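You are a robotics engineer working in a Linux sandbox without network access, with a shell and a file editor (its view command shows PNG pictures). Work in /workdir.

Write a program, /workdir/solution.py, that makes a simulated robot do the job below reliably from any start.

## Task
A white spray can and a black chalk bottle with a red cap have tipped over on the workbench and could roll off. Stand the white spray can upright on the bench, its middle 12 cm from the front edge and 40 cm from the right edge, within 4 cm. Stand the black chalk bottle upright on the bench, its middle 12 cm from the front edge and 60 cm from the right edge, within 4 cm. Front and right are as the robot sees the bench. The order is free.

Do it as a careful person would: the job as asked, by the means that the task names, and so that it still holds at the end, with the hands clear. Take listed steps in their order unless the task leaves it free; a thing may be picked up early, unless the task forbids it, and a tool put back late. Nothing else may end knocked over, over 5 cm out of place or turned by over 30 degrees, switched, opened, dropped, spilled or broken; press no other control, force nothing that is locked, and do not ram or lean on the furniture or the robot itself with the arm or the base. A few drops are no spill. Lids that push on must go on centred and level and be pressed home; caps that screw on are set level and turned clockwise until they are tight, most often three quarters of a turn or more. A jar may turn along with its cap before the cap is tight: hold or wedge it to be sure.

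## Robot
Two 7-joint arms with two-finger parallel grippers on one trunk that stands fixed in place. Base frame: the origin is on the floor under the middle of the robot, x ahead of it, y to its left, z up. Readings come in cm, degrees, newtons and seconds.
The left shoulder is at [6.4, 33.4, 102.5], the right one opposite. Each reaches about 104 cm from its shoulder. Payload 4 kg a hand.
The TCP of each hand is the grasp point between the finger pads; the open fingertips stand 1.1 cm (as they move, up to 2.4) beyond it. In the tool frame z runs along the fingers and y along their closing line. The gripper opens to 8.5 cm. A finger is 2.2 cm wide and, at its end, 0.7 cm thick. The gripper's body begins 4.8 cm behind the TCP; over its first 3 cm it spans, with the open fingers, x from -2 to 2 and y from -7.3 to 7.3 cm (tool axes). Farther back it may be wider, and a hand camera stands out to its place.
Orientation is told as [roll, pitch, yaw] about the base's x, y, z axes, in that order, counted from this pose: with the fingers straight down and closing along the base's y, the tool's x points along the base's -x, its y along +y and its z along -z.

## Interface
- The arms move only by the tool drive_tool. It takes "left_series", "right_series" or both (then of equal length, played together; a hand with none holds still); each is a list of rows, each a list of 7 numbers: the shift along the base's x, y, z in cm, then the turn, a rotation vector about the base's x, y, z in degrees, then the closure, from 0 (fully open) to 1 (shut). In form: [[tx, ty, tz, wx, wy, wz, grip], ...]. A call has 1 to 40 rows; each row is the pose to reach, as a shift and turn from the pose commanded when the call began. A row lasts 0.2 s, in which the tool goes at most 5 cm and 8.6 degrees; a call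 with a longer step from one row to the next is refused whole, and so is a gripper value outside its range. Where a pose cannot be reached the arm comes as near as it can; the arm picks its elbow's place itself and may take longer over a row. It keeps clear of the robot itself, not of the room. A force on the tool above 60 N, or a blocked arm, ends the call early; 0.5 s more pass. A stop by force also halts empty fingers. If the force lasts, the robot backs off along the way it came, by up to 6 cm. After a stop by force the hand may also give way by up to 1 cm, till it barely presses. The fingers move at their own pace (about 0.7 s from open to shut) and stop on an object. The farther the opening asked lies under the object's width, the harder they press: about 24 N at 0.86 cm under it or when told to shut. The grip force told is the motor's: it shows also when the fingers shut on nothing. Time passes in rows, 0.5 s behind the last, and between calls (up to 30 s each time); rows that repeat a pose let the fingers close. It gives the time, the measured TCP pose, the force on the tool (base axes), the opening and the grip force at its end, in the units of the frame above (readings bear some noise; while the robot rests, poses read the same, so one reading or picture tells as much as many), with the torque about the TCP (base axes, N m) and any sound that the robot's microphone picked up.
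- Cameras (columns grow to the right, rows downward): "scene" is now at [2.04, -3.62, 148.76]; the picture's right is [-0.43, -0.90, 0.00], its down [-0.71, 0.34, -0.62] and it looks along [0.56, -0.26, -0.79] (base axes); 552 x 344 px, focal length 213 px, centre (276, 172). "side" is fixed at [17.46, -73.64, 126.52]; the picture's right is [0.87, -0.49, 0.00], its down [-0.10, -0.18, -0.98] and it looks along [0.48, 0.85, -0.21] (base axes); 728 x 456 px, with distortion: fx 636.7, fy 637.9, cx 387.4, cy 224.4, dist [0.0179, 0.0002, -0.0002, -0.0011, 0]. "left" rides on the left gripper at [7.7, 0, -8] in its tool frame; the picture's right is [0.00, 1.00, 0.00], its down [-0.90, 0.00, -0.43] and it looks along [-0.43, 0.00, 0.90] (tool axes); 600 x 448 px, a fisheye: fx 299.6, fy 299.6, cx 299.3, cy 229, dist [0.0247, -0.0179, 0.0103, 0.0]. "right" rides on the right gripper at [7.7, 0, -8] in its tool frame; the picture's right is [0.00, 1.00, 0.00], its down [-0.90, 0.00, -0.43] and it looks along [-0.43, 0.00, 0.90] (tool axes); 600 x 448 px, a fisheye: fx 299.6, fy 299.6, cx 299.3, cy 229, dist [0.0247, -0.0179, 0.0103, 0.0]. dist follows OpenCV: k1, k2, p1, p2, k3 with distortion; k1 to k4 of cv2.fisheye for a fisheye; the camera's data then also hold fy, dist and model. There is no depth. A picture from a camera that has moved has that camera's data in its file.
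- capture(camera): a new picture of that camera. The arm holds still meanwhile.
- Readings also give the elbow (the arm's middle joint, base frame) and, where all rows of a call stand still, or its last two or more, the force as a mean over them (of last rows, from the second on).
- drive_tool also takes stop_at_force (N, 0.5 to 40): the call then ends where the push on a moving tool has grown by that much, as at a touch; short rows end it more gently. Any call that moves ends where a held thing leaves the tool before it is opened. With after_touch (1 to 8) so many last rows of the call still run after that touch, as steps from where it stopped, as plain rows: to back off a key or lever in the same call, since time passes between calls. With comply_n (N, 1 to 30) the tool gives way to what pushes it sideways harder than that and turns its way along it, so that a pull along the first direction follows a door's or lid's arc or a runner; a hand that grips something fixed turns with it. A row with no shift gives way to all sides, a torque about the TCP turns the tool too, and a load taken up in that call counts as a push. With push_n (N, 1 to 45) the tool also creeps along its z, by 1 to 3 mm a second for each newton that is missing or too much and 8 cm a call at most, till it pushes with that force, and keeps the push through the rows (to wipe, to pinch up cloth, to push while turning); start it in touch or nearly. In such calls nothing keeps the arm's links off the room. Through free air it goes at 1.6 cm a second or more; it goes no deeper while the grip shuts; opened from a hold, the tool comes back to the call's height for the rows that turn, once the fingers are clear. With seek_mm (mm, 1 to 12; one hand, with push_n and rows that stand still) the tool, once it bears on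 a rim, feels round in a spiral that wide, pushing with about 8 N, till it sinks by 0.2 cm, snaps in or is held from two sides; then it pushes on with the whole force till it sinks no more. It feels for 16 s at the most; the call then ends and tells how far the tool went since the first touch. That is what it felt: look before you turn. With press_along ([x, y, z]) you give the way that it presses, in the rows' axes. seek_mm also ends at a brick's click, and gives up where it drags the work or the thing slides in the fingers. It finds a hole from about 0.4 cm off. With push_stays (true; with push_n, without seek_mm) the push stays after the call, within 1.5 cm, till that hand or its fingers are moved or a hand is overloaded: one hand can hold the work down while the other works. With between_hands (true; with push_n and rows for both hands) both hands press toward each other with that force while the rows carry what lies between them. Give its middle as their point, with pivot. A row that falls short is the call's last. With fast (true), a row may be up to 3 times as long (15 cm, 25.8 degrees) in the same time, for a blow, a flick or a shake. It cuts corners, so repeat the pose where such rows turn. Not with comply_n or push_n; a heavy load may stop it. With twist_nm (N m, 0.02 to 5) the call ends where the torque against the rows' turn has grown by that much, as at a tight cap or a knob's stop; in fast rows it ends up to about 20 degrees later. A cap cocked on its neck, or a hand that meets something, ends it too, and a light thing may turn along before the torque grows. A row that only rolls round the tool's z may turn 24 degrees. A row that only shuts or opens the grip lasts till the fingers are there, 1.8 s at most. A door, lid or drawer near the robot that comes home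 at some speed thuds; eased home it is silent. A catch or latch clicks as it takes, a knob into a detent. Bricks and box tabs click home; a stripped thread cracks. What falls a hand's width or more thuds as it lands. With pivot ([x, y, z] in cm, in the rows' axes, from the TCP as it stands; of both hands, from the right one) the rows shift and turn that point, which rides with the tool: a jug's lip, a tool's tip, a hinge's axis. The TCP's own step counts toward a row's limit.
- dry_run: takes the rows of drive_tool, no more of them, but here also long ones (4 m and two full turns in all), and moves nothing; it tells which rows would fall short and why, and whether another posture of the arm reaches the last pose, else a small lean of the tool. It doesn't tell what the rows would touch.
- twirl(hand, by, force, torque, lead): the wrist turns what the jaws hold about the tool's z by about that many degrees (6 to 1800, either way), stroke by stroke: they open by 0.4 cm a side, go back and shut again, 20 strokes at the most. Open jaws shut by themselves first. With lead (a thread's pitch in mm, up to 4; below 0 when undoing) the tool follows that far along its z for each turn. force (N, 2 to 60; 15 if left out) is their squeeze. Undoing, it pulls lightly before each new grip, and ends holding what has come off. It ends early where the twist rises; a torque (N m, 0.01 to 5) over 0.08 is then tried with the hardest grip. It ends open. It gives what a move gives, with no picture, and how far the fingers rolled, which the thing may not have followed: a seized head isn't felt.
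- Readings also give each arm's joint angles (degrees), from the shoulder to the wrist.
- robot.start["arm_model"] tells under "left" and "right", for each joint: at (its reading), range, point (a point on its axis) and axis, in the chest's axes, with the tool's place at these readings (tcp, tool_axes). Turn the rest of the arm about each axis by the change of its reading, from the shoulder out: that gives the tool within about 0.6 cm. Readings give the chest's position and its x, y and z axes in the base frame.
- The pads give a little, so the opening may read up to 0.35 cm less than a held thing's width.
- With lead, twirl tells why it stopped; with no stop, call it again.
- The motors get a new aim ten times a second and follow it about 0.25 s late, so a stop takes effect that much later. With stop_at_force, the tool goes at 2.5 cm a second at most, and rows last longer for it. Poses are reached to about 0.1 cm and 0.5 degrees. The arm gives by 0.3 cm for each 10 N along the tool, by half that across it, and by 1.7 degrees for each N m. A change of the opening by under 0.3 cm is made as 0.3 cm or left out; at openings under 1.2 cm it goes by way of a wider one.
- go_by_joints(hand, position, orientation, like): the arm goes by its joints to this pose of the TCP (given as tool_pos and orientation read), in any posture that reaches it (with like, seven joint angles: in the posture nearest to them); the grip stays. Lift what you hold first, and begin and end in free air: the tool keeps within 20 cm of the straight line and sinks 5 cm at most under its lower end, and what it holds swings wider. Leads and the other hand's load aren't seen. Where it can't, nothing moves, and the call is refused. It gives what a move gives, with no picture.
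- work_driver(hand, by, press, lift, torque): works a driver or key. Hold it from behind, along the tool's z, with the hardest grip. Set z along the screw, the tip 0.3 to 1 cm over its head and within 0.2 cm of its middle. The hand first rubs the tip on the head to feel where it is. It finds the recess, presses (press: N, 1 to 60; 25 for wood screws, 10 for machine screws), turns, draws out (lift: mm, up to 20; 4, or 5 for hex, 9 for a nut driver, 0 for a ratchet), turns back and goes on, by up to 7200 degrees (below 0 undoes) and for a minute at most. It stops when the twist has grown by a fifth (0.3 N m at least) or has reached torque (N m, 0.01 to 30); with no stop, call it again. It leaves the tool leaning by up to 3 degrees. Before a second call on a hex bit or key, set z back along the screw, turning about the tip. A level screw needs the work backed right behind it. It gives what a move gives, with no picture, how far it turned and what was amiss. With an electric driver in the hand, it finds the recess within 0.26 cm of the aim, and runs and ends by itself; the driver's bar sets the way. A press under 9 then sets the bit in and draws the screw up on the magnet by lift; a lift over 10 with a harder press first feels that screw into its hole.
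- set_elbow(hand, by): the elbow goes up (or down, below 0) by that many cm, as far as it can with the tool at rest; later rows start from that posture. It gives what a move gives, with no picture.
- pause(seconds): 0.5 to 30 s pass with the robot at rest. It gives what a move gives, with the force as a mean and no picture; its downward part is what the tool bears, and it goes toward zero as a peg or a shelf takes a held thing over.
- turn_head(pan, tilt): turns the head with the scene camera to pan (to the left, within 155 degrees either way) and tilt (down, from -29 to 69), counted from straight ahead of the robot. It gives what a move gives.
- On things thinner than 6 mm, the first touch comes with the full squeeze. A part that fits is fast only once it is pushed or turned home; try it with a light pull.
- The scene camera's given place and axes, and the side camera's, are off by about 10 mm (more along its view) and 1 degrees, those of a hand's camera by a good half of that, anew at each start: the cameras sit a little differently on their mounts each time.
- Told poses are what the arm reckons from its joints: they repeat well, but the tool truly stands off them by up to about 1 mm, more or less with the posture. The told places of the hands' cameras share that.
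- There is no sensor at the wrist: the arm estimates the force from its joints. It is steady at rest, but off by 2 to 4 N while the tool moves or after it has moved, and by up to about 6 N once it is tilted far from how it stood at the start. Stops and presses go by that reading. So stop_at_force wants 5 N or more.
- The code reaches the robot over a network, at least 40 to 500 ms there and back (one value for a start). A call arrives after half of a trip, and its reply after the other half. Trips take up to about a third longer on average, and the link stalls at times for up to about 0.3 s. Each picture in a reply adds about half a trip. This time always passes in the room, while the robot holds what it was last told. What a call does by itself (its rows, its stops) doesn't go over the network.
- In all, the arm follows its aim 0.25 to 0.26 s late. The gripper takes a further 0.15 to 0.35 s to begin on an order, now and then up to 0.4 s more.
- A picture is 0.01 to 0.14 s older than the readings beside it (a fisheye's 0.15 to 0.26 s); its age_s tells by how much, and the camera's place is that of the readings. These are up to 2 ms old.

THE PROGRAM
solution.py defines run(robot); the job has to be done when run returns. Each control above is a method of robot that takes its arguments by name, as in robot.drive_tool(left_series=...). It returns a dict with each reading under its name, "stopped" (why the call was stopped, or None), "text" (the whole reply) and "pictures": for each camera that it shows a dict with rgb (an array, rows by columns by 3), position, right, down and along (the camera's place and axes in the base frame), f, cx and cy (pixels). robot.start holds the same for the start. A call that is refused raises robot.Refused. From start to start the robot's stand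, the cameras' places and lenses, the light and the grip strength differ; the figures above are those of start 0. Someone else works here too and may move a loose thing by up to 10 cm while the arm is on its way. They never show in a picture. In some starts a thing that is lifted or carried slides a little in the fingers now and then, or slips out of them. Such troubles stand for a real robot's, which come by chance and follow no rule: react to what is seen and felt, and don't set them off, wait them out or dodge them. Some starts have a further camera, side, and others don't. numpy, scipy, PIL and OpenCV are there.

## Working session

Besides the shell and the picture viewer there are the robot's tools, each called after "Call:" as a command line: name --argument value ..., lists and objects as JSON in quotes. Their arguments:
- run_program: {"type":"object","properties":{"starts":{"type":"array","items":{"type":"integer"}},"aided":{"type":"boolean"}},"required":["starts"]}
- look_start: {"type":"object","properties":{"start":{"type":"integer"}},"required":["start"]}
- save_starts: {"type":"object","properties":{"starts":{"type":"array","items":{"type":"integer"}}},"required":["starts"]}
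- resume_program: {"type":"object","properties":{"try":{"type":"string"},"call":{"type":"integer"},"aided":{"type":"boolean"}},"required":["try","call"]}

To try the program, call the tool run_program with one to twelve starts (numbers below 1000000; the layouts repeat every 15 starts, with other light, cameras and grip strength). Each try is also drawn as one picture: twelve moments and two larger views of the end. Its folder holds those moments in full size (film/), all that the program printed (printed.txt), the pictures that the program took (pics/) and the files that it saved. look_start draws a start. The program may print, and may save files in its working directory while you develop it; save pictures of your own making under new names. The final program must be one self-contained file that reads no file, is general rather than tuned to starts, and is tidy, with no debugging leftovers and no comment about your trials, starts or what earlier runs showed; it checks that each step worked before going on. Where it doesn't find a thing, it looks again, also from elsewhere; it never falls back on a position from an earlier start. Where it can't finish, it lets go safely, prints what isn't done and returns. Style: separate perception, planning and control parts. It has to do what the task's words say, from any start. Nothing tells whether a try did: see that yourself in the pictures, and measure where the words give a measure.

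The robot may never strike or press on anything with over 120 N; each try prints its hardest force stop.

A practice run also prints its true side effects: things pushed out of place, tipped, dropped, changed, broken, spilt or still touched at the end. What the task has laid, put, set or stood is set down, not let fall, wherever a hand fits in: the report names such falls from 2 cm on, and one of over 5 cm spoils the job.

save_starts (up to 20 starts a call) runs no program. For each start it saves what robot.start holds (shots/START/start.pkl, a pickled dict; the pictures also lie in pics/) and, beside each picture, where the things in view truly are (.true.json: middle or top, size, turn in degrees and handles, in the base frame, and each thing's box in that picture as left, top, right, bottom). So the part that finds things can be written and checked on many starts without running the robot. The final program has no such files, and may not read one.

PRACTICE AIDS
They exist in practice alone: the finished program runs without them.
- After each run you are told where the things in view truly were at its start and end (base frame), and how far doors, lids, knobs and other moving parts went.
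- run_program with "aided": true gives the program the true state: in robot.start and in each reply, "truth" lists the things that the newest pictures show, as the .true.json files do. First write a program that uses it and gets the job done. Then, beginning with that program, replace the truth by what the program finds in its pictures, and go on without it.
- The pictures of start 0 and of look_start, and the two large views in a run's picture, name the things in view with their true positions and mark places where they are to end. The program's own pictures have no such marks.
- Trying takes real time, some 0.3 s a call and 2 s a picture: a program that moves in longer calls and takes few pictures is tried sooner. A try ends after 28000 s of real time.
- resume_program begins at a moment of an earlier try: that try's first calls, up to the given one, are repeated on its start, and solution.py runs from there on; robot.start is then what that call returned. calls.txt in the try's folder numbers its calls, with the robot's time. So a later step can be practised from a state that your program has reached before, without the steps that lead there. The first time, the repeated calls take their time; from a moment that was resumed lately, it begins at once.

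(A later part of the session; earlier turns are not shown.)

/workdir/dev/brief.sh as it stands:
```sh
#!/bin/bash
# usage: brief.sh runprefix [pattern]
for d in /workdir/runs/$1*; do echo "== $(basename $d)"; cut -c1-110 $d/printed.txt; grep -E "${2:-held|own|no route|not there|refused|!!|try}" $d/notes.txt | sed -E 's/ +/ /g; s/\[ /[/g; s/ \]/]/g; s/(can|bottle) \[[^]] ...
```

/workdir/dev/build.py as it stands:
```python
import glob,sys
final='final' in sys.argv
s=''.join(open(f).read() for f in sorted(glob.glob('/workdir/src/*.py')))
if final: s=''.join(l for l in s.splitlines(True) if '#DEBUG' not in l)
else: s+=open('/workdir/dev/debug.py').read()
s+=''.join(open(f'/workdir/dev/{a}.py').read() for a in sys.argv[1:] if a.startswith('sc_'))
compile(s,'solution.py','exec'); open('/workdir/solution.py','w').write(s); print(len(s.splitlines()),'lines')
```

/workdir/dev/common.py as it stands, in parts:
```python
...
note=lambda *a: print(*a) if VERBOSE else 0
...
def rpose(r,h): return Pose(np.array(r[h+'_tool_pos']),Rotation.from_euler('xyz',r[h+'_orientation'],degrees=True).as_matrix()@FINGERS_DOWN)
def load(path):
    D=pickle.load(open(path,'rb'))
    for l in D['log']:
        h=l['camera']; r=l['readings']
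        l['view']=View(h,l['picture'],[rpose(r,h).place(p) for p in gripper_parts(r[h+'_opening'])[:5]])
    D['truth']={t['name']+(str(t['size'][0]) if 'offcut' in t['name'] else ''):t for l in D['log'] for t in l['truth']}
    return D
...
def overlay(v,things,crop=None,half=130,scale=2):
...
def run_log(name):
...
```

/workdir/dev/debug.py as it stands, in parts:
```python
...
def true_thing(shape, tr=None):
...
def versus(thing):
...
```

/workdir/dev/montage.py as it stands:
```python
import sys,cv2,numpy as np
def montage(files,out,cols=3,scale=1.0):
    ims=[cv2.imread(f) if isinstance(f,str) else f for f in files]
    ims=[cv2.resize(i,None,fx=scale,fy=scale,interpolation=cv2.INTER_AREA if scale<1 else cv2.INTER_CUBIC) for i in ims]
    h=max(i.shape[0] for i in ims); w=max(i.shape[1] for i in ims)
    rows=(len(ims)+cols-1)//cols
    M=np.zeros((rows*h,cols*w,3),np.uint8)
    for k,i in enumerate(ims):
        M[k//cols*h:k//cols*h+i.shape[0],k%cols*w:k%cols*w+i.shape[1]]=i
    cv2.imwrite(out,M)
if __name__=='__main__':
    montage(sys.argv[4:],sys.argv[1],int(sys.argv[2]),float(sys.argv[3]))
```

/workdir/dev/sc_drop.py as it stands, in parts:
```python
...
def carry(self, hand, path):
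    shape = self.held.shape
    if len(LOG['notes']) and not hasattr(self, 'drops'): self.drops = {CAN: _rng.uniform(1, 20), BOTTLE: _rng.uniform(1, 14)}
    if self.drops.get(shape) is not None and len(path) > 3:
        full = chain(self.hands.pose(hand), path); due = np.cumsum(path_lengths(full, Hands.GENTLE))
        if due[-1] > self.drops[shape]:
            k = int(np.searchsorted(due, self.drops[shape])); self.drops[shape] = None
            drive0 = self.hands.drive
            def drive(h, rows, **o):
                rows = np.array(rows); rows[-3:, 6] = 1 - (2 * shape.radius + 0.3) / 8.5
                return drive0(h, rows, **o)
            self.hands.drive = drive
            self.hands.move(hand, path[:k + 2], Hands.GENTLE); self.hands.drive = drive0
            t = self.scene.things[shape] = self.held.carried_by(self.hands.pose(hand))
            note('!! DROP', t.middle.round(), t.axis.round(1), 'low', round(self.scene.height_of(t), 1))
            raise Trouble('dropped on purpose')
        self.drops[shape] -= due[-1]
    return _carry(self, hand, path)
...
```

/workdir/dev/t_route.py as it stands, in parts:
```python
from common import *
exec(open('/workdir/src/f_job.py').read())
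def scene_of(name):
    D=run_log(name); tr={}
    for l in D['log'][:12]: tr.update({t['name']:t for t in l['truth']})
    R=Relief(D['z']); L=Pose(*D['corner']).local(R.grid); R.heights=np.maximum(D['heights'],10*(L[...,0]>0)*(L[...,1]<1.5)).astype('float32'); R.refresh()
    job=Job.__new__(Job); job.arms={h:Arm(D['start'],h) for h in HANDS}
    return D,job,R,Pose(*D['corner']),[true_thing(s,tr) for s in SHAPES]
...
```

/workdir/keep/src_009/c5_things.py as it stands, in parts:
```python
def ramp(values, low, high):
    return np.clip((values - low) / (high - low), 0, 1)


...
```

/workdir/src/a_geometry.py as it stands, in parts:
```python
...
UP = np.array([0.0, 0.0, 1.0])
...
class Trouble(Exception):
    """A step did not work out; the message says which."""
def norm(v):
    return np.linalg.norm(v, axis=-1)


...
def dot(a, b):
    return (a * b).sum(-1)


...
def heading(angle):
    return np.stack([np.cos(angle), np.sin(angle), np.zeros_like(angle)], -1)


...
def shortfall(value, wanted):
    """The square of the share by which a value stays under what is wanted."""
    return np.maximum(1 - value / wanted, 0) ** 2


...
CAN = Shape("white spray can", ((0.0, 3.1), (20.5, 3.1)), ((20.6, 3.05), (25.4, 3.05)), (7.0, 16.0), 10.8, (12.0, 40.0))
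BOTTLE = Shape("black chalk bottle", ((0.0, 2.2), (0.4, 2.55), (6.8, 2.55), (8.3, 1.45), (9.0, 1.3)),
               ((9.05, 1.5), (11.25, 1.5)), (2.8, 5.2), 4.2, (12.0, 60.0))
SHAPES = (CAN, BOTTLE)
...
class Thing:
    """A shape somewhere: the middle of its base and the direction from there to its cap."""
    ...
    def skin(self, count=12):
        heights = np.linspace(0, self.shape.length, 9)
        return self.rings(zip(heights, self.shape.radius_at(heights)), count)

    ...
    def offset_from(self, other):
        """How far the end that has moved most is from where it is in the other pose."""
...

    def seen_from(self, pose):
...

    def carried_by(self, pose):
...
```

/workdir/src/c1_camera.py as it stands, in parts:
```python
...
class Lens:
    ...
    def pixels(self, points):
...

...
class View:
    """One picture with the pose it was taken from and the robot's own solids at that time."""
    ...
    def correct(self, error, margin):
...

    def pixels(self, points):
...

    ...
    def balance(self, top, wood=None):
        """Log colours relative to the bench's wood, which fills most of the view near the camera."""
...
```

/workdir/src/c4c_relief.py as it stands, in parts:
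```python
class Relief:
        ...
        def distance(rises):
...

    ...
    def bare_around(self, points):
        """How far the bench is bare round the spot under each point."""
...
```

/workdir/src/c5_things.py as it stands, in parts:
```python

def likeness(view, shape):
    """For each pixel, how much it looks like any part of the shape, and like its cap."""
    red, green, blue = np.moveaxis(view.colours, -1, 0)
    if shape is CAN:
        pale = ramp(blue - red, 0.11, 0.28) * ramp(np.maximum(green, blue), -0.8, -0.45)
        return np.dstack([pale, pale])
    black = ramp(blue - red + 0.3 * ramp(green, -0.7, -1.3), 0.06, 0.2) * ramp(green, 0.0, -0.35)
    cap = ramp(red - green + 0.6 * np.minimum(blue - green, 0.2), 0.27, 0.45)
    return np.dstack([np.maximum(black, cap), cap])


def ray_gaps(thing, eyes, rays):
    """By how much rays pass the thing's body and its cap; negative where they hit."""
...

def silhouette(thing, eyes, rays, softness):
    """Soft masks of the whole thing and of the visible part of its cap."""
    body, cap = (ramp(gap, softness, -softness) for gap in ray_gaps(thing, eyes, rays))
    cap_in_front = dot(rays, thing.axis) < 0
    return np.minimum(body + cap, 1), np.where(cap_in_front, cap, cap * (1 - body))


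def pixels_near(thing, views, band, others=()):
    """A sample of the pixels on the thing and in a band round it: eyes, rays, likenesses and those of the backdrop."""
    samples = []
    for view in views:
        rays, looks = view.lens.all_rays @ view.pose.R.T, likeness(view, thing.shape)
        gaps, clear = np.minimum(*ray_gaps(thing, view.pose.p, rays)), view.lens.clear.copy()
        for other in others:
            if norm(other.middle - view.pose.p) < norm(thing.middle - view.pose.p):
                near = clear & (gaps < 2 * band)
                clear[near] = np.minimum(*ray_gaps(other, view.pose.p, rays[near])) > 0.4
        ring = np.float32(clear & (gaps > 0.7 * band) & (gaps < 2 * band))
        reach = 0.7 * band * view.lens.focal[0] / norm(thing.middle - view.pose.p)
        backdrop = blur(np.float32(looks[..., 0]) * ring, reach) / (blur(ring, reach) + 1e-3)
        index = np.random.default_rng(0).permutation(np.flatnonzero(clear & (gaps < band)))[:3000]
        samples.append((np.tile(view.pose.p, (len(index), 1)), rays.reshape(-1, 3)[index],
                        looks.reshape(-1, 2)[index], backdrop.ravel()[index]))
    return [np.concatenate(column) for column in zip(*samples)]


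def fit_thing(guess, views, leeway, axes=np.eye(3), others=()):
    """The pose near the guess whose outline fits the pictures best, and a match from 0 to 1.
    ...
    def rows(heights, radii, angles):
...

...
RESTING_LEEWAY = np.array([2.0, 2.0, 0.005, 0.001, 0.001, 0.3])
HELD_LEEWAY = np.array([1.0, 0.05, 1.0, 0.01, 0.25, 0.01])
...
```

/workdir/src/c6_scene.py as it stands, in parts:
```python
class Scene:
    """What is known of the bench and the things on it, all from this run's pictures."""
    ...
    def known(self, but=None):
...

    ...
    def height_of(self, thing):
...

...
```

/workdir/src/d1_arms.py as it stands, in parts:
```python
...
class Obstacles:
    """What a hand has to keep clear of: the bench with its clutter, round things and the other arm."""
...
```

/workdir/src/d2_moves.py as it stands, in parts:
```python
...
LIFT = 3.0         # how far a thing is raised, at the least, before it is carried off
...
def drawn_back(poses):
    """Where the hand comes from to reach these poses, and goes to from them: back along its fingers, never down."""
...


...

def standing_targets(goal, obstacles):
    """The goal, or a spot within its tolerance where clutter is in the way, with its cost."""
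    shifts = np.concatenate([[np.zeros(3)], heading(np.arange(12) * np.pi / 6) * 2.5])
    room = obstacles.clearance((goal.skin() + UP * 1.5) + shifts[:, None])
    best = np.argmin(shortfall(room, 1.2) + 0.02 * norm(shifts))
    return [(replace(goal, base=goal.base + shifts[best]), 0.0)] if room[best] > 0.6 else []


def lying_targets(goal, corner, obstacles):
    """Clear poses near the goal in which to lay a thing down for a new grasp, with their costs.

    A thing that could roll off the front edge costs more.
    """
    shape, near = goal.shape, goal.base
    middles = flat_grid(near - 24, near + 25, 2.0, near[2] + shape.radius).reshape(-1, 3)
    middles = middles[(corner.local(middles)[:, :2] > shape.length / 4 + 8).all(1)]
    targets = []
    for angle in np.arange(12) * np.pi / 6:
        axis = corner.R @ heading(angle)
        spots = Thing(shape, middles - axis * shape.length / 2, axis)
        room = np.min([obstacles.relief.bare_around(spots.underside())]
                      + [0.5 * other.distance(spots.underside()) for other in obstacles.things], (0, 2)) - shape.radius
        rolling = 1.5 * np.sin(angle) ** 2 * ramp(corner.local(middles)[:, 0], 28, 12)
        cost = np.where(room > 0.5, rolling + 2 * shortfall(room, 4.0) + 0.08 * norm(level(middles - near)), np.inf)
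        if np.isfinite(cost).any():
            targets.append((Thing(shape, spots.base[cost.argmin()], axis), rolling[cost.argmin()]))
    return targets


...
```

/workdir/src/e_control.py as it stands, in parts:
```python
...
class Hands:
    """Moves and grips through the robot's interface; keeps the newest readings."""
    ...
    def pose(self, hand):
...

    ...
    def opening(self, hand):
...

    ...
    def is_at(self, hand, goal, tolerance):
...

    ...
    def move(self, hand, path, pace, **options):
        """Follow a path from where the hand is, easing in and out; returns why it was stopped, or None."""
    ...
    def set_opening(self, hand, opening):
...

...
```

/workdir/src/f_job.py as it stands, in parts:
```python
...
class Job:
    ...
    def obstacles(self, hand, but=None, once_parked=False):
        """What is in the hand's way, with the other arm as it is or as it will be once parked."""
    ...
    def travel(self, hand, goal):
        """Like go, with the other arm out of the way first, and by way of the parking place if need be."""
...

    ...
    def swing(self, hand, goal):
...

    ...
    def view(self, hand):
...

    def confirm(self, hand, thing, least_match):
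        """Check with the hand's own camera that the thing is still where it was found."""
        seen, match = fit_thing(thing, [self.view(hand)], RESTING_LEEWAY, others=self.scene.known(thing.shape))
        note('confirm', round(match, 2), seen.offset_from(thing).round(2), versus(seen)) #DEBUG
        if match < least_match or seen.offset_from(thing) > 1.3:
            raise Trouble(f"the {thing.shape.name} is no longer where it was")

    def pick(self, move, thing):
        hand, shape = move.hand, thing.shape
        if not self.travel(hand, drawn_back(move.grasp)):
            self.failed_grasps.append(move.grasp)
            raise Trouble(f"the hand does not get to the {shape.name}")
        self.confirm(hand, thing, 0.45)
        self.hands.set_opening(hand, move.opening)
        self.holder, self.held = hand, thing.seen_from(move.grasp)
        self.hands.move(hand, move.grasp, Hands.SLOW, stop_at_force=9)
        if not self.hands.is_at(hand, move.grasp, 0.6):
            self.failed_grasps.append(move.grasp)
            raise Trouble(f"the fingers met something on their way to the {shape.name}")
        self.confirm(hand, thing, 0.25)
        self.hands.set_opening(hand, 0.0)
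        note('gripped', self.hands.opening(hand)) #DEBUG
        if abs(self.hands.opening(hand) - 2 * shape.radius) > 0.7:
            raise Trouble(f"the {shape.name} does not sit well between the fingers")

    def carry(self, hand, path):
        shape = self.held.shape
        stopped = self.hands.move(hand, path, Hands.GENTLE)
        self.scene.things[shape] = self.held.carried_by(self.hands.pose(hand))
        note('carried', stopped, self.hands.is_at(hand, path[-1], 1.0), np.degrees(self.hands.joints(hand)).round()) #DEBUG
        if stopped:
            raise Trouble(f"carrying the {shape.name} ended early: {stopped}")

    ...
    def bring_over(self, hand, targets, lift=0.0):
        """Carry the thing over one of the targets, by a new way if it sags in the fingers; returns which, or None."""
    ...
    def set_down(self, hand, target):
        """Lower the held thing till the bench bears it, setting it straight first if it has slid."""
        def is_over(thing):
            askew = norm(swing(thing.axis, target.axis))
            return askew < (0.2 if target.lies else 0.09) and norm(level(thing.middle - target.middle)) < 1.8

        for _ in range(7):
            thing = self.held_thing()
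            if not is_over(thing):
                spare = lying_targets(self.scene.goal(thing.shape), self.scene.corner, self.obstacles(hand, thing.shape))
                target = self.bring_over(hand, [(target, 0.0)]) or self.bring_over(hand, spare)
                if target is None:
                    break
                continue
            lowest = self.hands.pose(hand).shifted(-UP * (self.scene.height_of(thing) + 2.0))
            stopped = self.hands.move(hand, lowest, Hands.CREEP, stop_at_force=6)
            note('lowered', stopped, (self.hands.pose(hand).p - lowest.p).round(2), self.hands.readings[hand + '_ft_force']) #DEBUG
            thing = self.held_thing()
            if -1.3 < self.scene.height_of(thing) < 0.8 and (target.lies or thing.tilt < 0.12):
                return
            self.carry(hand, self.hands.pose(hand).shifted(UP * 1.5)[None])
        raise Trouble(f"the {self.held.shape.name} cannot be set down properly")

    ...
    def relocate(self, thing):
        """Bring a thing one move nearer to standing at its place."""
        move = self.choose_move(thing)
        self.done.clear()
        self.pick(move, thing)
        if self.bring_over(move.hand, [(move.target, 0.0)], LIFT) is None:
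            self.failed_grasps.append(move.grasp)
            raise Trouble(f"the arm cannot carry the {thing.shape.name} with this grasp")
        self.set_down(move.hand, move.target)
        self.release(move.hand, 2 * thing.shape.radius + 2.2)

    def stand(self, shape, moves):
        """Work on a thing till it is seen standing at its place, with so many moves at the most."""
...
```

```bash
cd /workdir; python - <<'E'
def sub(p,a,b):
    s=open(p).read(); assert s.count(a)==1,(p,a,s.count(a)); open(p,'w').write(s.replace(a,b))
p='src/c5_things.py'
sub(p,'''def silhouette(thing, eyes, rays, softness):
    """Soft masks of the whole thing and of the visible part of its cap."""
    body, cap = (ramp(gap, softness, -softness) for gap in ray_gaps(thing, eyes, rays))
    cap_in_front = dot(rays, thing.axis) < 0
    return np.minimum(body + cap, 1), np.where(cap_in_front, cap, cap * (1 - body))
''','''def silhouette(thing, eyes, rays, softness):
    """Soft masks of the whole thing, but for the can's mirroring base, and of the visible part of its cap."""
    body, cap = (ramp(gap, softness, -softness) for gap in ray_gaps(thing, eyes, rays))
    whole, climb = np.minimum(body + cap, 1), dot(rays, thing.axis)
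    if thing.shape is CAN:
        depth = dot(thing.base - eyes, thing.axis)
        gap = norm(eyes + rays * (depth / np.maximum(climb, 1e-3))[:, None] - thing.base) - thing.shape.radius
        whole *= np.where(depth > 0, ramp(gap, -softness, softness), 1)
    return whole, np.where(climb < 0, cap, cap * (1 - body))
''')
p='src/d2_moves.py'
s=open(p).read(); i=s.index('def standing_targets'); j=s.index('def lying_targets')
s=s[:i]+'''def standing_targets(goal, obstacles):
    """The goal, or a spot within its tolerance that keeps clear of clutter, with its cost; none if a thing is there."""
    shifts = np.concatenate([heading(np.arange(12) * np.pi / 6) * distance for distance in (0.0, 1.2, 2.4)])
    cost = shortfall(obstacles.relief.bare_around(goal.base + shifts), goal.shape.radius + 1.0) + 0.02 * norm(shifts)
    for other in obstacles.things:
        cost[other.distance(goal.skin() + shifts[:, None]).min(-1) < 1.0] = np.inf
    return [(replace(goal, base=goal.base + shifts[cost.argmin()]), 0.0)] if np.isfinite(cost).any() else []


'''+s[j:]
open(p,'w').write(s)
E
cd dev; python - <<'E'
from t_route import *
D=run_log('015_start2004')
for i in (18,33):
    v=D['V'][i]; l=D['log'][i]; exp=Thing(CAN,*l['held'][1:]).carried_by(v.tool); t=true_thing(CAN,v.truth)
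    f,m=fit_thing(exp,[v],HELD_LEEWAY,v.tool.R); print(m,f.offset_from(t))
for name in ('015_start2004','015_start1001','013_start0','013_start1','013_start2','013_start4','013_start5','013_start6'):
    D,job,R,corner,(can,bot)=scene_of(name)
    for sh,o in ((CAN,bot),(BOTTLE,can)):
        goal=Thing(sh,corner.p+corner.R@(*sh.place,0.),UP)
        print(name[4:],(standing_targets(goal,Obstacles(R,[o],None))[0][0].base-goal.base).round(1)[:2],R.bare_around(goal.base).round(1),end=' ')
    print()
E
```

```text
0.6736902906106774 0.8490264337995589
0.8998341033928957 0.10076808475170224
start2004 [0. 0.] 9.5 start2004 [0. 0.] 9.5 
start1001 [0. 0.] 10.3 start1001 [0. 0.] 9.8 
start0 [0. 0.] 9.5 start0 [0. 0.] 9.2 
start1 [0. 0.] 9.5 start1 [0. 0.] 9.5 
start2 [0. 0.] 9.2 start2 [0. 0.] 9.1 
start4 [0. 0.] 9.5 start4 [0. 0.] 9.5 
start5 [0. 0.] 9.2 start5 [0. 0.] 9.2 
start6 [0. 0.] 9.2 start6 [0. 0.] 9.2 
```

```bash
cd /workdir/dev; cat > t_jumps.py <<'E'
import pickle,glob,sys,numpy as np
for p in sorted(glob.glob(f'/workdir/runs/{sys.argv[1]}*/log.pkl')):
    D=pickle.load(open(p,'rb')); last={}; out=[]; handled={}
    for i,l in enumerate(D['log']):
        if l.get('held'): handled[l['held'][0].split()[-1]]=i
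        for t in l['truth']:
            if 'centre' not in t or 'cap' in t['name']: continue
            n=t['name']+str(t['size'][0]); c=np.array(t['centre'])
            if n in last and np.linalg.norm(c-last[n][1])>0.6 and handled.get(t['name'].split()[-1],-1)<last[n][0]: out.append(f"{t['name']} v{last[n][0]}-{i} {(c-last[n][1]).round(1)}")
            last[n]=(i,c)
    print(p.split('/')[3],out[:5])
E
python t_jumps.py 01 | grep -v "\[\]"
```

```text
Traceback (most recent call last):
  File "/workdir/dev/t_jumps.py", line 8, in <module>
    n=t['name']+str(t['size'][0]); c=np.array(t['centre'])
                    ~^^^^^^^^
KeyError: 'size'
```

```bash
cd /workdir/dev; sed -i "s/str(t\['size'\]\[0\])/str(t.get('size',[0])[0])/" t_jumps.py; python t_jumps.py 01 | grep -v "\[\]" | cut -c1-250
```

```text
011_start10 ['dowel v2-2 [ 0.1 16.   0. ]', 'dowel v2-10 [ -0.1 -16.    0. ]', 'dowel v12-12 [ 0.1 16.   0. ]', 'dowel v12-14 [ -0.1 -16.    0. ]', 'dowel v23-23 [ 0.1 16.   0. ]']
011_start3 ['dowel v2-2 [ -0.1 -16.    0. ]', 'dowel v10-10 [ 0.1 16.   0. ]', 'dowel v10-11 [ -0.1 -16.    0. ]', 'dowel v12-12 [ 0.1 16.   0. ]', 'dowel v12-13 [ -0.1 -16.    0. ]']
011_start8 ['dowel v2-2 [ 0.1 16.   0. ]', 'dowel v2-10 [ -0.1 -16.    0. ]', 'dowel v12-12 [ 0.1 16.   0. ]', 'dowel v12-14 [ -0.1 -16.    0. ]', 'dowel v16-16 [ 0.1 16.   0. ]']
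011_start9 ['dowel v12-12 [ 0.1 16.   0. ]', 'dowel v12-14 [ -0.1 -16.    0. ]', 'dowel v15-15 [ 0.1 16.   0. ]', 'dowel v15-16 [ -0.1 -16.    0. ]', 'dowel v16-16 [ 0.1 16.   0. ]']
012_start12 ['dowel v2-2 [ 0.1 16.   0. ]', 'dowel v2-10 [ -0.1 -16.    0. ]', 'dowel v12-12 [ 0.1 16.   0. ]', 'dowel v12-14 [ -0.1 -16.    0. ]', 'dowel v16-16 [ 0.1 16.   0. ]']
012_start13 ['dowel v2-2 [ 0.1 16.   0. ]', 'dowel v2-10 [ -0.1 -16.    0. ]', 'dowel v12-12 [ 0.1 16.   0. ]', 'dowel v12-14 [ -0.1 -16.    0. ]', 'dowel v16-16 [ 0.1 16.   0. ]']
012_start14 ['dowel v2-2 [ 0.1 16.   0. ]', 'dowel v2-10 [ -0.1 -16.    0. ]', 'dowel v12-12 [ 0.1 16.   0. ]', 'dowel v12-14 [ -0.1 -16.    0. ]', 'dowel v25-25 [ 0.1 16.   0. ]']
012_start9 ['dowel v12-12 [ 0.1 16.   0. ]', 'dowel v12-14 [ -0.1 -16.    0. ]', 'dowel v15-15 [ 0.1 16.   0. ]', 'dowel v15-16 [ -0.1 -16.    0. ]', 'dowel v16-16 [ 0.1 16.   0. ]']
013_start0 ['dowel v2-2 [ -0.1 -16.    0. ]', 'dowel v10-10 [ 0.1 16.   0. ]', 'dowel v10-11 [ -0.1 -16.    0. ]', 'dowel v12-12 [ 0.1 16.   0. ]', 'dowel v12-13 [ -0.1 -16.    0. ]']
013_start1 ['dowel v12-12 [ 0.1 16.   0. ]', 'dowel v12-14 [ -0.1 -16.    0. ]', 'dowel v15-15 [ 0.1 16.   0. ]', 'dowel v15-16 [ -0.1 -16.    0. ]', 'dowel v16-16 [ 0.1 16.   0. ]']
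013_start2 ['dowel v2-2 [ 0.1 16.   0. ]', 'dowel v2-10 [ -0.1 -16.    0. ]', 'dowel v12-12 [ 0.1 16.   0. ]', 'dowel v12-14 [ -0.1 -16.    0. ]', 'dowel v16-16 [ 0.1 16.   0. ]']
013_start4 ['dowel v12-12 [ 0.1 16.   0. ]', 'dowel v12-14 [ -0.1 -16.    0. ]', 'dowel v15-15 [ 0.1 16.   0. ]', 'dowel v15-16 [ -0.1 -16.    0. ]', 'dowel v16-16 [ 0.1 16.   0. ]']
013_start5 ['dowel v2-2 [ 0.1 16.   0. ]', 'dowel v2-10 [ -0.1 -16.    0. ]', 'dowel v12-12 [ 0.1 16.   0. ]', 'dowel v12-14 [ -0.1 -16.    0. ]', 'dowel v16-16 [ 0.1 16.   0. ]']
013_start6 ['dowel v2-2 [ -0.1 -16.    0. ]', 'dowel v10-10 [ 0.1 16.   0. ]', 'dowel v10-11 [ -0.1 -16.    0. ]', 'dowel v12-12 [ 0.1 16.   0. ]', 'dowel v12-13 [ -0.1 -16.    0. ]']
015_start1001 ['dowel v12-12 [ 0.1 16.   0. ]', 'dowel v12-14 [ -0.1 -16.    0. ]', 'dowel v15-15 [ 0.1 16.   0. ]', 'dowel v15-16 [ -0.1 -16.    0. ]', 'dowel v16-16 [ 0.1 16.   0. ]']
015_start17 ['dowel v2-2 [ 0.1 16.   0. ]', 'dowel v2-10 [ -0.1 -16.    0. ]', 'dowel v12-12 [ 0.1 16.   0. ]', 'dowel v12-14 [ -0.1 -16.    0. ]', 'dowel v15-15 [ 0.1 16.   0. ]']
015_start2004 ['dowel v12-12 [ 0.1 16.   0. ]', 'dowel v12-14 [ -0.1 -16.    0. ]', 'dowel v15-15 [ 0.1 16.   0. ]', 'dowel v15-16 [ -0.1 -16.    0. ]', 'dowel v16-16 [ 0.1 16.   0. ]']
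015_start2009 ['dowel v2-2 [ 0.1 16.   0. ]', 'dowel v2-10 [ -0.1 -16.    0. ]', 'dowel v12-12 [ 0.1 16.   0. ]', 'dowel v12-14 [ -0.1 -16.    0. ]', 'dowel v25-25 [ 0.1 16.   0. ]']
```

```bash
cd /workdir/dev; sed -i "s/or 'cap' in t\['name'\]/or 'cap' in t['name'] or 'dowel' in t['name'] or 'screw' in t['name']/" t_jumps.py; python t_jumps.py 01 | grep -v "\[\]" | cut -c1-200 | head
```

```text
011_start10 ['cam lock v24-24 [ 0. 12.  0.]', 'cam lock v24-27 [  0. -12.   0.]']
011_start8 ['cam lock v24-24 [ 0. 12.  0.]', 'cam lock v24-27 [  0. -12.   0.]']
011_start9 ['cam lock v31-31 [ 0. 12.  0.]', 'cam lock v31-34 [  0. -12.   0.]', 'fly spray can v36-37 [-1.2 -0.6  0. ]', 'floor offcut v35-37 [-7.9 -3.6  0. ]']
012_start12 ['cam lock v26-26 [ 0. 12.  0.]', 'cam lock v26-29 [  0. -12.   0.]']
012_start13 ['cam lock v26-26 [ 0. 12.  0.]', 'cam lock v26-29 [  0. -12.   0.]']
012_start14 ['cam lock v26-26 [ 0. 12.  0.]', 'cam lock v26-29 [  0. -12.   0.]']
012_start9 ['cam lock v26-26 [ 0. 12.  0.]', 'cam lock v26-29 [  0. -12.   0.]', 'cam lock v34-34 [ 0. 12.  0.]', 'cam lock v34-37 [  0. -12.   0.]']
013_start1 ['cam lock v40-40 [ 0. 12.  0.]', 'cam lock v40-44 [  0. -12.   0.]']
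013_start2 ['cam lock v33-33 [ 0. 12.  0.]', 'cam lock v33-36 [  0. -12.   0.]']
013_start4 ['cam lock v33-33 [ 0. 12.  0.]', 'cam lock v33-37 [  0. -12.   0.]']
```

```bash
cd /workdir/dev; cat > t_confirm.py <<'E'
from common import *
rng=np.random.default_rng(0); n=miss=0
for name in ('015_start2004','015_start17','012_start9'):
    D=run_log(name)
    for l in open(f'/workdir/runs/{name}/notes.txt'):
        if ' confirm ' not in l: continue
        i=int(l.split()[1][1:]); v=D['V'][i]; sh=CAN if ' can ' in l else BOTTLE; t=true_thing(sh,v.truth); least=0.25 if D['log'][i]['holder'] else 0.45
        if t is None: continue
        for d in (2,3,5,7,10):
            for k in range(2):
                s=heading(rng.uniform(0,6.3))*d; g=Thing(sh,t.base+s,t.axis); f,m=fit_thing(g,[v],RESTING_LEEWAY); n+=1
                if m>=least and f.offset_from(g)<=1.3: miss+=1; print(name,i,sh.name[-6:],least,'d',d,'along',(s@t.axis).round(1),round(m,2),f.offset_from(g).round(1))
print(n,miss)
E
python t_confirm.py
cat > sc_goal.py <<'E'

# ---- practice scenario: things are first stood in a wrong place; one confirm of each fails
_goal, _confirm, _stand_all = Scene.goal, Job.confirm, Job.stand_all
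_rng = np.random.default_rng()
_off = {}
Scene.goal = lambda self, shape: replace(_goal(self, shape), base=_goal(self, shape).base + _off.get(shape, 0))
def confirm(self, hand, thing, least):
    self.count = getattr(self, 'count', 0) + 1
    if self.count in (2, 5): raise Trouble('pretend moved')
    return _confirm(self, hand, thing, least)
def stand_all(self):
    for shape in SHAPES: _off[shape] = np.array([_rng.uniform(-6, 3), _rng.choice([-1, 1]) * _rng.uniform(4, 7), 0])
    note('!! offsets', list(_off.values()))
    _stand_all(self); _off.clear(); self.done.clear(); note('!! second round'); _stand_all(self)
Job.confirm, Job.stand_all = confirm, stand_all
E
cd ..; python dev/build.py sc_goal
```

```text
015_start2004 16 ay can 0.25 d 3 along -3.0 0.61 0.1
015_start2004 16 ay can 0.25 d 7 along -7.0 0.78 0.8
015_start2004 25 ay can 0.25 d 2 along -1.9 0.88 1.1
015_start2004 25 ay can 0.25 d 3 along -3.0 0.84 0.8
015_start2004 32 ay can 0.25 d 2 along -1.9 0.69 0.4
015_start2004 32 ay can 0.25 d 2 along 2.0 0.54 0.4
012_start9 16 ay can 0.25 d 2 along 2.0 0.62 0.3
012_start9 16 ay can 0.25 d 3 along 2.9 0.62 0.6
012_start9 16 ay can 0.25 d 5 along -4.9 0.74 0.7
012_start9 51 bottle 0.25 d 10 along 8.2 0.46 0.0
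240 10
1792 lines
```

Call:
run_program --starts '[18,19]' --aided true

```text
start 18: the program ran to its end; ended at 729 s after 256 calls; force stops 0; side effects: none; picture: runs/016_start18/film.png
truly, at the start (base frame, cm): fly spray can middle [72.3, -5.7, 91.1], turned 39.0 degrees; assembly bench top [87.0, 30.0, 88.0], turned 90.0 degrees; chalk bottle middle [80.2, 8.5, 90.5], turned -159.0 degrees; floor offcut middle [59.0, 17.0, 88.9], turned 90.0 degrees; fly spray cap middle [65.3, 3.0, 91.1], turned 39.0 degrees; floor offcut middle [65.0, -25.0, 88.9], turned 90.0 degrees; waste elbow middle [69.5, 17.5, 90.3], turned 89.0 degrees
truly, at the end (base frame, cm): fly spray can middle [54.1, -29.7, 99.8], turned 72.0 degrees; assembly bench top [87.0, 30.0, 88.0], turned 90.0 degrees; chalk bottle middle [54.0, -9.9, 93.3], turned 146.0 degrees; fly spray cap middle [54.1, -29.7, 110.9], turned 72.0 degrees
truly, parts that move: dowel slides from 0 (shut) to 14 (open) mm: 0 at the start, 0 to 0 on the way, 0 at the end; bench impact driver chuck turns from 0 (shut) to 360 (open) degrees: -0 at the start, -0 to -0 on the way, -0 at the end; bench impact driver trigger slides from 0 (shut) to 7 (open) mm: -0 at the start, -0 to -0 on the way, -0 at the end; bench impact driver direction switch slides from -4 (shut) to 4 (open) mm: 4 at the start, 4 to 4 on the way, 4 at the end; bench drill chuck turns from 0 (shut) to 360 (open) degrees: -0 at the start, -0 to -0 on the way, -0 at the end; bench drill direction switch slides from -4 (shut) to 4 (open) mm: 4 at the start, 4 to 4 on the way, 4 at the end; bench drill trigger slides from 0 (shut) to 7 (open) mm: -0 at the start, -0 to -0 on the way, -0 at the end; first old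 screw head turns from 0 (shut) to 360 (open) degrees: -0 at the start, -0 to -0 on the way, -0 at the end
Setback: pretend moved.
Setback: pretend moved.

start 19: the program ran to its end; ended at 927 s after 330 calls; force stops 0; side effects: none; picture: runs/016_start19/film.png
truly, at the start (base frame, cm): fly spray can middle [77.3, 4.3, 91.1], turned 39.0 degrees; assembly bench top [92.0, 40.0, 88.0], turned 90.0 degrees; chalk bottle middle [85.2, 18.5, 90.5], turned -159.0 degrees; floor offcut middle [64.0, 27.0, 88.9], turned 90.0 degrees; fly spray cap middle [70.3, 13.0, 91.1], turned 39.0 degrees; floor offcut middle [70.0, -15.0, 88.9], turned 90.0 degrees; waste elbow middle [74.5, 27.5, 90.3], turned 89.0 degrees
truly, at the end (base frame, cm): fly spray can middle [59.3, -19.9, 99.8], turned 99.0 degrees; assembly bench top [92.0, 40.0, 88.0], turned 90.0 degrees; chalk bottle middle [59.0, 0.2, 93.3], turned 145.0 degrees; fly spray cap middle [59.3, -19.9, 110.9], turned 99.0 degrees
truly, parts that move: dowel slides from 0 (shut) to 14 (open) mm: 0 at the start, 0 to 0 on the way, 0 at the end; bench impact driver chuck turns from 0 (shut) to 360 (open) degrees: -0 at the start, -0 to -0 on the way, -0 at the end; bench drill chuck turns from 0 (shut) to 360 (open) degrees: -0 at the start, -0 to -0 on the way, -0 at the end; bench drill direction switch slides from -4 (shut) to 4 (open) mm: 4 at the start, 4 to 4 on the way, 4 at the end; bench drill trigger slides from 0 (shut) to 7 (open) mm: -0 at the start, -0 to -0 on the way, -0 at the end; second old screw head turns from 0 (shut) to 360 (open) degrees: -0 at the start, -0 to -0 on the way, -0 at the end; first old screw head turns from 0 (shut) to 360 (open) degrees: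 -0 at the start, -0 to -0 on the way, -0 at the end; front right screw slides from 0 (shut) to 22 (open) mm: 0 at the start, 0 to 0 on the way, 0 at the end
Setback: pretend moved.
Setback: pretend moved.
Setback: the arm cannot carry the black chalk bottle with this grasp.
Setback: the white spray can is no longer where it was.
```

```bash
cd /workdir; dev/brief.sh 016_start19 "held|own|no route|not there|refused|!!|try|confirm" 130 70 | tail -42; dev/brief.sh 016_start18 "no route|not there|refused|!!|try|confirm" 130 70 | tail -12
```

```text
372s v41 confirm 0.9 0.21 bottle
381s v42 confirm 0.89 0.21 bottle inhand [1. -0. 1.7] [-1.1 15.4]
386s v43 own 0.93 sag 2.06 bottle inhand [0.9 -0. 2.] [0.1 28.8]
429s v48 try left c10.8 t-8 phi-21 cam-1 s2.8 b1.1 o7.3 tgt[58. -5. 91.][0.5 -0.9 0.]
464s v49 confirm 0.89 0.38 bottle
471s v50 confirm 0.61 0.44 bottle inhand [-1.2 -0. 1.3] [0.3 7.6]
477s v51 own 0.62 sag 0.71 bottle inhand [-1.2 0. 1.5] [-0.3 11.9]
487s v52 held 0.91 slid 1.04 4.93 bottle inhand [-1.1 0.1 1.4] [-0.5 13.3]
491s v53 held 0.71 slid 2.47 4.93 bottle inhand [-1.1 0. 1.4] [0.2 12.8]
493s v54 held 0.91 slid 2.56 4.93 bottle inhand [-1.1 0.1 1.5] [-0.5 13.6]
497s v55 held 0.73 slid 2.24 4.93 bottle inhand [-1.1 0.1 1.4] [-0.9 13.]
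500s v56 held 0.91 slid 2.19 4.93 bottle inhand [-1.1 0. 1.4] [-0.5 13.3]
504s v57 held 0.71 slid 2.28 4.93 bottle inhand [-1.1 -0.1 1.4] [0.2 12.7]
506s v58 held 0.91 slid 2.24 4.93 bottle inhand [-1. 0.1 1.4] [-0.4 13.5]
510s v59 held 0.7 slid 2.06 4.93 bottle inhand [-1.1 0. 1.4] [-0.4 13.]
513s v60 held 0.91 slid 2.06 4.93 bottle inhand [-1.1 0. 1.4] [-0.9 13.3]
517s v61 held 0.71 slid 2.14 4.93 bottle inhand [-1.1 -0. 1.4] [0.2 12.6]
519s v62 held 0.91 slid 2.11 4.93 bottle inhand [-1.1 -0. 1.5] [0.2 12.5]
523s v63 held 0.71 slid 2.03 4.93 bottle inhand [-1.1 0. 1.4] [0.2 12.5]
526s v64 held 0.91 slid 2.11 4.93 bottle inhand [-1.1 0.1 1.5] [-1.5 12.5]
528s v65 held 0.69 slid 1.95 4.93 bottle inhand [-1.1 0.1 1.4] [-0.4 12.5]
570s v70 try right c1.1 t30 phi-0 cam1 s4.6 b0.3 o7.3 tgt[54. -5. 94.][0. 0. 1.]
581s v71 confirm 0.93 0.09 bottle
588s v72 confirm 0.88 0.12 bottle inhand [-0.1 -0.2 0.5] [0.7 -30.]
600s v73 held 0.7 slid 0.29 4.87 bottle inhand [-0.1 -0. 0.6] [-1. -30.]
605s v74 held 0.72 slid 0.13 4.87 bottle inhand [-0.1 -0. 0.6] [-0.8 -29.3]
646s v82 !! second round
677s v86 try left c0.1 t-0 phi-0 cam1 s11.5 b-0.5 o8.4 tgt[59. -20. 101.][0. 0. 1.]
677s v86 try left c0.1 t15 phi-0 cam-1 s11.5 b-0.5 o8.4 tgt[59. -20. 101.][0. 0. 1.]
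695s v87 confirm 0.44 0.8 can
729s v91 try left c0.1 t7 phi-0 cam1 s11.5 b-0.5 o8.4 tgt[59. -20. 101.][0. 0. 1.]
744s v92 confirm 0.58 0.11 can
751s v93 confirm 0.63 0.34 can inhand [-0.9 -0.2 -0.5] [-0. -7.6]
760s v94 held 0.85 slid 4.19 6.32 can inhand [-3.8 0.3 -1.4] [-5.8 5.8]
763s v95 held 0.92 slid 2.81 6.21 can inhand [-5.1 0.2 -2.3] [-2.1 9.2]
766s v96 held 0.92 slid 0.04 6.21 can inhand [-5.1 0.1 -2.3] [-2.1 9.5]
770s v97 held 0.92 slid 0.04 6.21 can inhand [-5.1 0.2 -2.3] [-2.1 9.5]
833s v105 try left c0.0 t38 phi0 cam1 s4.0 b-0.5 o7.3 tgt[59. 0. 94.][0. 0. 1.]
846s v106 confirm 0.89 0.26 bottle
854s v107 confirm 0.93 0.38 bottle inhand [-0.3 -0.1 -0.6] [-0.1 -37.6]
864s v108 held 0.65 slid 0.66 4.87 bottle inhand [-0.3 0. -0.5] [0. -37.5]
869s v109 held 0.64 slid 0.75 4.87 bottle inhand [-0.3 0. -0.5] [0. -37.5]
363s v41 confirm 0.88 0.21 bottle
370s v42 confirm 0.88 0.17 bottle inhand [1.1 -0. 1.3] [-0.7 7.7]
436s v50 try right c2.0 t30 phi-7 cam1 s4.0 b0.7 o7.3 tgt[51. -17. 94.][0. 0. 1.]
446s v51 confirm 0.78 0.07 bottle
453s v52 confirm 0.84 0.16 bottle inhand [0.6 0. 0.4] [0.2 -30.]
510s v62 !! second round
540s v66 try left c0.1 t15 phi-0 cam1 s11.5 b-0.5 o8.4 tgt[54. -30. 101.][0. 0. 1.]
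557s v67 confirm 0.64 0.26 can
565s v68 confirm 0.5 0.12 can inhand [-0.8 -0. -0.2] [0. -14.9]
634s v78 try left c0.0 t37 phi0 cam1 s4.0 b-0.5 o7.3 tgt[54. -10. 94.][0. 0. 1.]
648s v79 confirm 0.88 0.06 bottle
655s v80 confirm 0.91 0.17 bottle inhand [-0.2 -0. -0.4] [0.1 -37.4]
```

```bash
cd /workdir/dev; grep -E " v5[23] (held|lowered)| v8[67] (confirm|inspected)" ../runs/016_start19/notes.txt | sed -E 's/ +/ /g; s/stopped in.*got/touch/' | cut -c1-200; python - <<'E'
from common import *
D=run_log('016_start19'); rows=[]
v=D['V'][53]; l=D['log'][53]; exp=Thing(BOTTLE,*l['held'][1:]).carried_by(v.tool); t=true_thing(BOTTLE,v.truth)
f,m=fit_thing(exp,[v],HELD_LEEWAY,v.tool.R); print(m,v.wood,v.pose.p,exp.middle,f.middle,t.middle)
def pair(v,sh,things,c,half):
    a=overlay(v,things,c,half,2); L=likeness(v,sh); b=(np.dstack([L[...,0],L[...,0],L[...,1]])*255).astype('uint8')
    p=v.pixels(c[None])[0]; b=cv2.resize(cv2.getRectSubPix(b,(2*half,)*2,(float(round(p[0])),float(round(p[1])))),None,fx=2,fy=2)
    return cv2.resize(np.hstack([a,b]),(960,480))
rows.append(pair(v,BOTTLE,[t,f],t.middle,90))
v=D['V'][87]; t=true_thing(CAN,v.truth); f,m=fit_thing(t,[v],RESTING_LEEWAY); print(m)
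rows.append(pair(v,CAN,[t,f],t.middle,220))
cv2.imwrite('m1.png',np.vstack(rows))
E
```

```text
487s v52 held 0.91 slid 1.04 4.93 bottle [58.1 -4.6 92.4] [ 0.5 -0.86 -0.1 ] err [-0.04 0.02 -0.12] 0.3deg inhand [-1.1 0.1 1.4] [-0.5 13.3]
491s v52 lowered touch [ 0.1 -0.06 1.88] [-1.6, 0.3, 0.1]
491s v53 held 0.71 slid 2.47 4.93 bottle [58.2 -4.7 89.3] [ 0.49 -0.86 0.14] err [-0.04 0.04 -1.36] 13.3deg inhand [-1.1 0. 1.4] [ 0.2 12.8]
665s v86 inspected can [ 54.1 -25.7 100.8] [-0. -0. 1.] err [ 0.03 -0.08 0.08] 0.0deg
695s v87 confirm 0.44 0.8 can [ 54.9 -25.5 100.8] [-0. -0. 1.] err [0.82 0.07 0.08] 0.0deg
0.7094074631677333 [5.16 5.01 4.82] [ 39.74 -23.09 110.71] [58.2  -4.69 90.46] [58.2  -4.69 89.32] [58.24 -4.74 90.68]
0.4036848932681344
```

View /workdir/dev/m1.png

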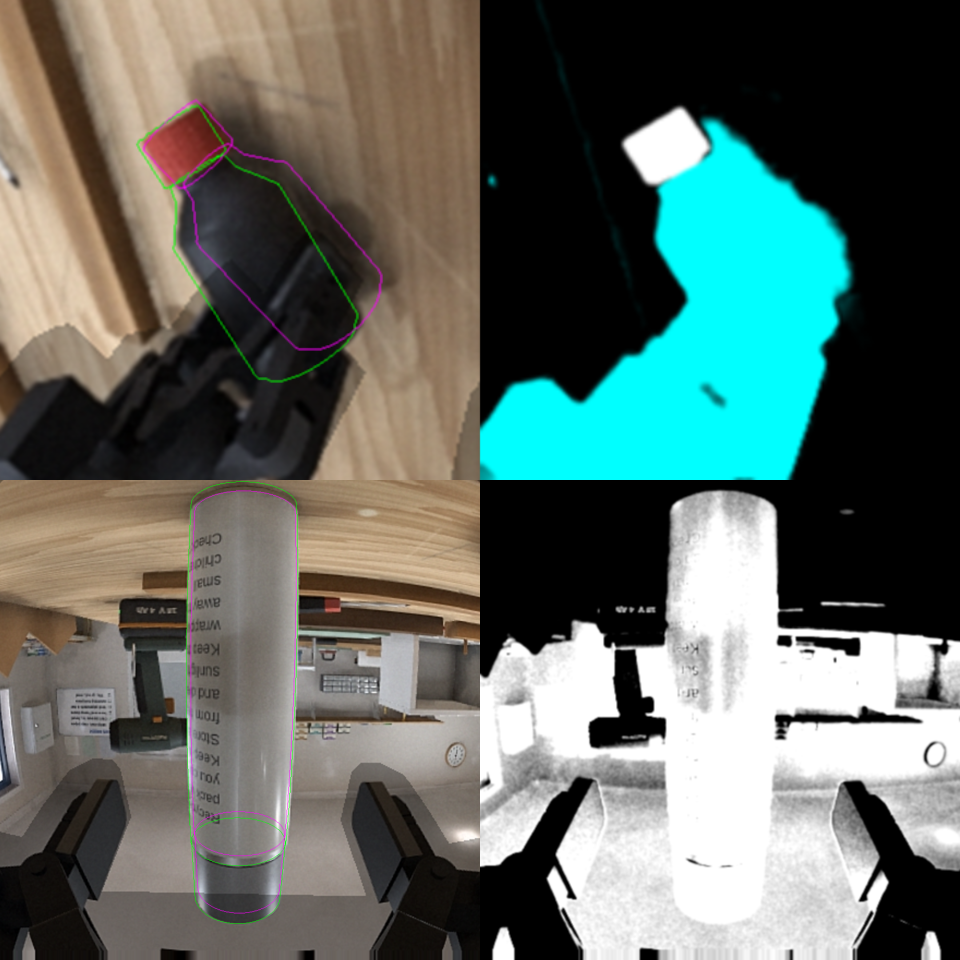

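```bash
cd /workdir/dev; cat > t_heldall.py <<'E'
import common
from common import *
old=common.likeness
def variant(k,lo,hi):
    def f(view,shape):
        red, green, blue = np.moveaxis(view.colours, -1, 0)
        black = ramp(blue - red + k * ramp(green, lo, hi), 0.06, 0.2) * ramp(green, 0.0, -0.35)
        cap = ramp(red - green + 0.6 * np.minimum(blue - green, 0.2), 0.27, 0.45)
        return np.dstack([np.maximum(black, cap), cap])
    return f
V=[(0.11,-.9,-1.3),(0.2,-.9,-1.4),(0.3,-.7,-1.3),(0.05,-.9,-1.3)]
out=[]
for p in sorted(glob.glob('/workdir/runs/01[2-6]*/log.pkl'))[int(sys.argv[1])::2]:
    name=p.split('/')[3]; D=pickle.load(open(p,'rb')); z,err_,wood=D['cal']; n=0
    for line in open(p.replace('log.pkl','notes.txt')):
        if ' held ' not in line or ' bottle ' not in line or '!!' in line: continue
        n+=1
        if n>6: break
        i=int(line.split()[1][1:]); l=D['log'][i]; h=l['camera']; v=View(h,l['picture'],l['solids']); v.correct(err_[h],0.3); v.balance(z,wood[h])
        tool=rpose(l['readings'],l['holder']); t=true_thing(BOTTLE,{t['name']:t for t in l['truth']})
        if t is None: continue
        row=[]
        for var in V:
            common.likeness=variant(*var); f,m=fit_thing(t,[v],HELD_LEEWAY,tool.R); row.append((m,f.offset_from(t),np.degrees(norm(swing(f.axis,t.axis)))))
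        out.append((name,i,bool(t.lies),row))
pickle.dump(out,open(f'held{sys.argv[1]}.pkl','wb'))
E
(python t_heldall.py 0 & python t_heldall.py 1; wait); python - <<'E'
import pickle,numpy as np
np.set_printoptions(precision=2,suppress=True,linewidth=170)
o=pickle.load(open('held0.pkl','rb'))+pickle.load(open('held1.pkl','rb'))
for lies in (True,False):
    A=np.array([r[3] for r in o if r[2]==lies]); print('lies',lies,len(A))
    for k in range(4): print(k,'match',np.percentile(A[:,k,0],[0,10,50]),'off',np.percentile(A[:,k,1],[50,90,97,100]),'deg',np.percentile(A[:,k,2],[50,90,97,100]))
E
```

```text
lies True 26
0 match [0.67 0.78 0.88] off [0.29 0.46 0.52 0.54] deg [0.68 2.6  3.54 3.62]
1 match [0.67 0.74 0.89] off [0.27 0.47 1.24 1.35] deg [0.63 3.18 5.1  5.59]
2 match [0.64 0.72 0.88] off [0.25 1.5  2.35 2.39] deg [ 0.76  7.57 11.24 11.85]
3 match [0.67 0.78 0.88] off [0.31 0.68 0.92 0.99] deg [1.1  4.43 5.6  6.03]
lies False 41
0 match [0.26 0.61 0.7 ] off [0.57 0.86 0.95 2.05] deg [2.82 5.29 8.68 9.36]
1 match [0.26 0.59 0.71] off [0.5  0.78 0.93 2.03] deg [2.47 4.35 6.69 9.22]
2 match [0.28 0.53 0.69] off [0.45 0.75 0.92 1.71] deg [1.56 3.08 4.15 6.96]
3 match [0.26 0.6  0.67] off [0.67 1.1  1.53 2.07] deg [ 3.31  7.29  9.31 11.67]
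```

```bash
cd /workdir; python - <<'E'
def sub(p,a,b):
    s=open(p).read(); assert s.count(a)==1,(p,a,s.count(a)); open(p,'w').write(s.replace(a,b))
p='src/c5_things.py'
sub(p,'''def likeness(view, shape):
    """For each pixel, how much it looks like any part of the shape, and like its cap."""
''','''def likeness(view, shape, upright=False):
    """For each pixel, how much it looks like any part of the shape, and like its cap.

    An upright bottle mirrors the wood, so dark brown counts for it; next to a lying one that is shadow.
    """
''')
sub(p,'''    black = ramp(blue - red + 0.3 * ramp(green, -0.7, -1.3), 0.06, 0.2) * ramp(green, 0.0, -0.35)
''','''    brown = 0.3 * ramp(green, -0.7, -1.3) if upright else 0.11 * ramp(green, -0.9, -1.3)
    black = ramp(blue - red + brown, 0.06, 0.2) * ramp(green, 0.0, -0.35)
''')
sub(p,"likeness(view, thing.shape)\n","likeness(view, thing.shape, not thing.lies)\n")
p='src/f_job.py'
sub(p,'''            if -1.3 < self.scene.height_of(thing) < 0.8 and (target.lies or thing.tilt < 0.12):
''','''            height = self.scene.height_of(thing)
            if height < 0.8 and (stopped or height > -1.3) and (target.lies or thing.tilt < 0.12):
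''')
s=open(p).read(); i=s.index('    def confirm('); j=s.index('    def carry(')
s=s[:i]+'''    def confirm(self, hand, thing, least_match):
        """Check with the hand's own camera that the thing is still where it was found."""
        seen, match = fit_thing(thing, [self.view(hand)], RESTING_LEEWAY, others=self.scene.known(thing.shape))
        note('confirm', round(match, 2), seen.offset_from(thing).round(2), versus(seen)) #DEBUG
        if match < least_match or seen.offset_from(thing) > 1.3:
            raise Trouble(f"the {thing.shape.name} is no longer where it was")

    def pick(self, move, thing):
        hand, shape = move.hand, thing.shape
        if not self.travel(hand, drawn_back(move.grasp)):
            raise Trouble(f"the hand does not get to the {shape.name}")
        self.confirm(hand, thing, 0.45 if thing.lies else 0.3)
        self.hands.set_opening(hand, move.opening)
        self.holder, self.held = hand, thing.seen_from(move.grasp)
        self.hands.move(hand, move.grasp, Hands.SLOW, stop_at_force=9)
        if not self.hands.is_at(hand, move.grasp, 0.6):
            raise Trouble(f"the fingers met something on their way to the {shape.name}")
        self.confirm(hand, thing, 0.25)
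        self.hands.set_opening(hand, 0.0)
        note('gripped', self.hands.opening(hand)) #DEBUG
        if abs(self.hands.opening(hand) - 2 * shape.radius) > 0.7:
            raise Trouble(f"the {shape.name} does not sit well between the fingers")

'''+s[j:]
open(p,'w').write(s)
sub(p,'''        self.pick(move, thing)
        if self.bring_over(move.hand, [(move.target, 0.0)], LIFT) is None:
            self.failed_grasps.append(move.grasp)
            raise Trouble''','''        try:
            self.pick(move, thing)
        except Trouble:
            self.failed_grasps.append(move.grasp)
            raise
        if self.bring_over(move.hand, [(move.target, 0.0)], LIFT) is None:
            self.failed_grasps.append(move.grasp)
            raise Trouble''')
sub('dev/sc_drop.py',"{CAN: _rng.uniform(1, 20), BOTTLE: _rng.uniform(1, 14)}","{CAN: _rng.uniform(3, 9), BOTTLE: _rng.uniform(3, 9)}")
E
python dev/build.py sc_drop
```

```text
1808 lines
```

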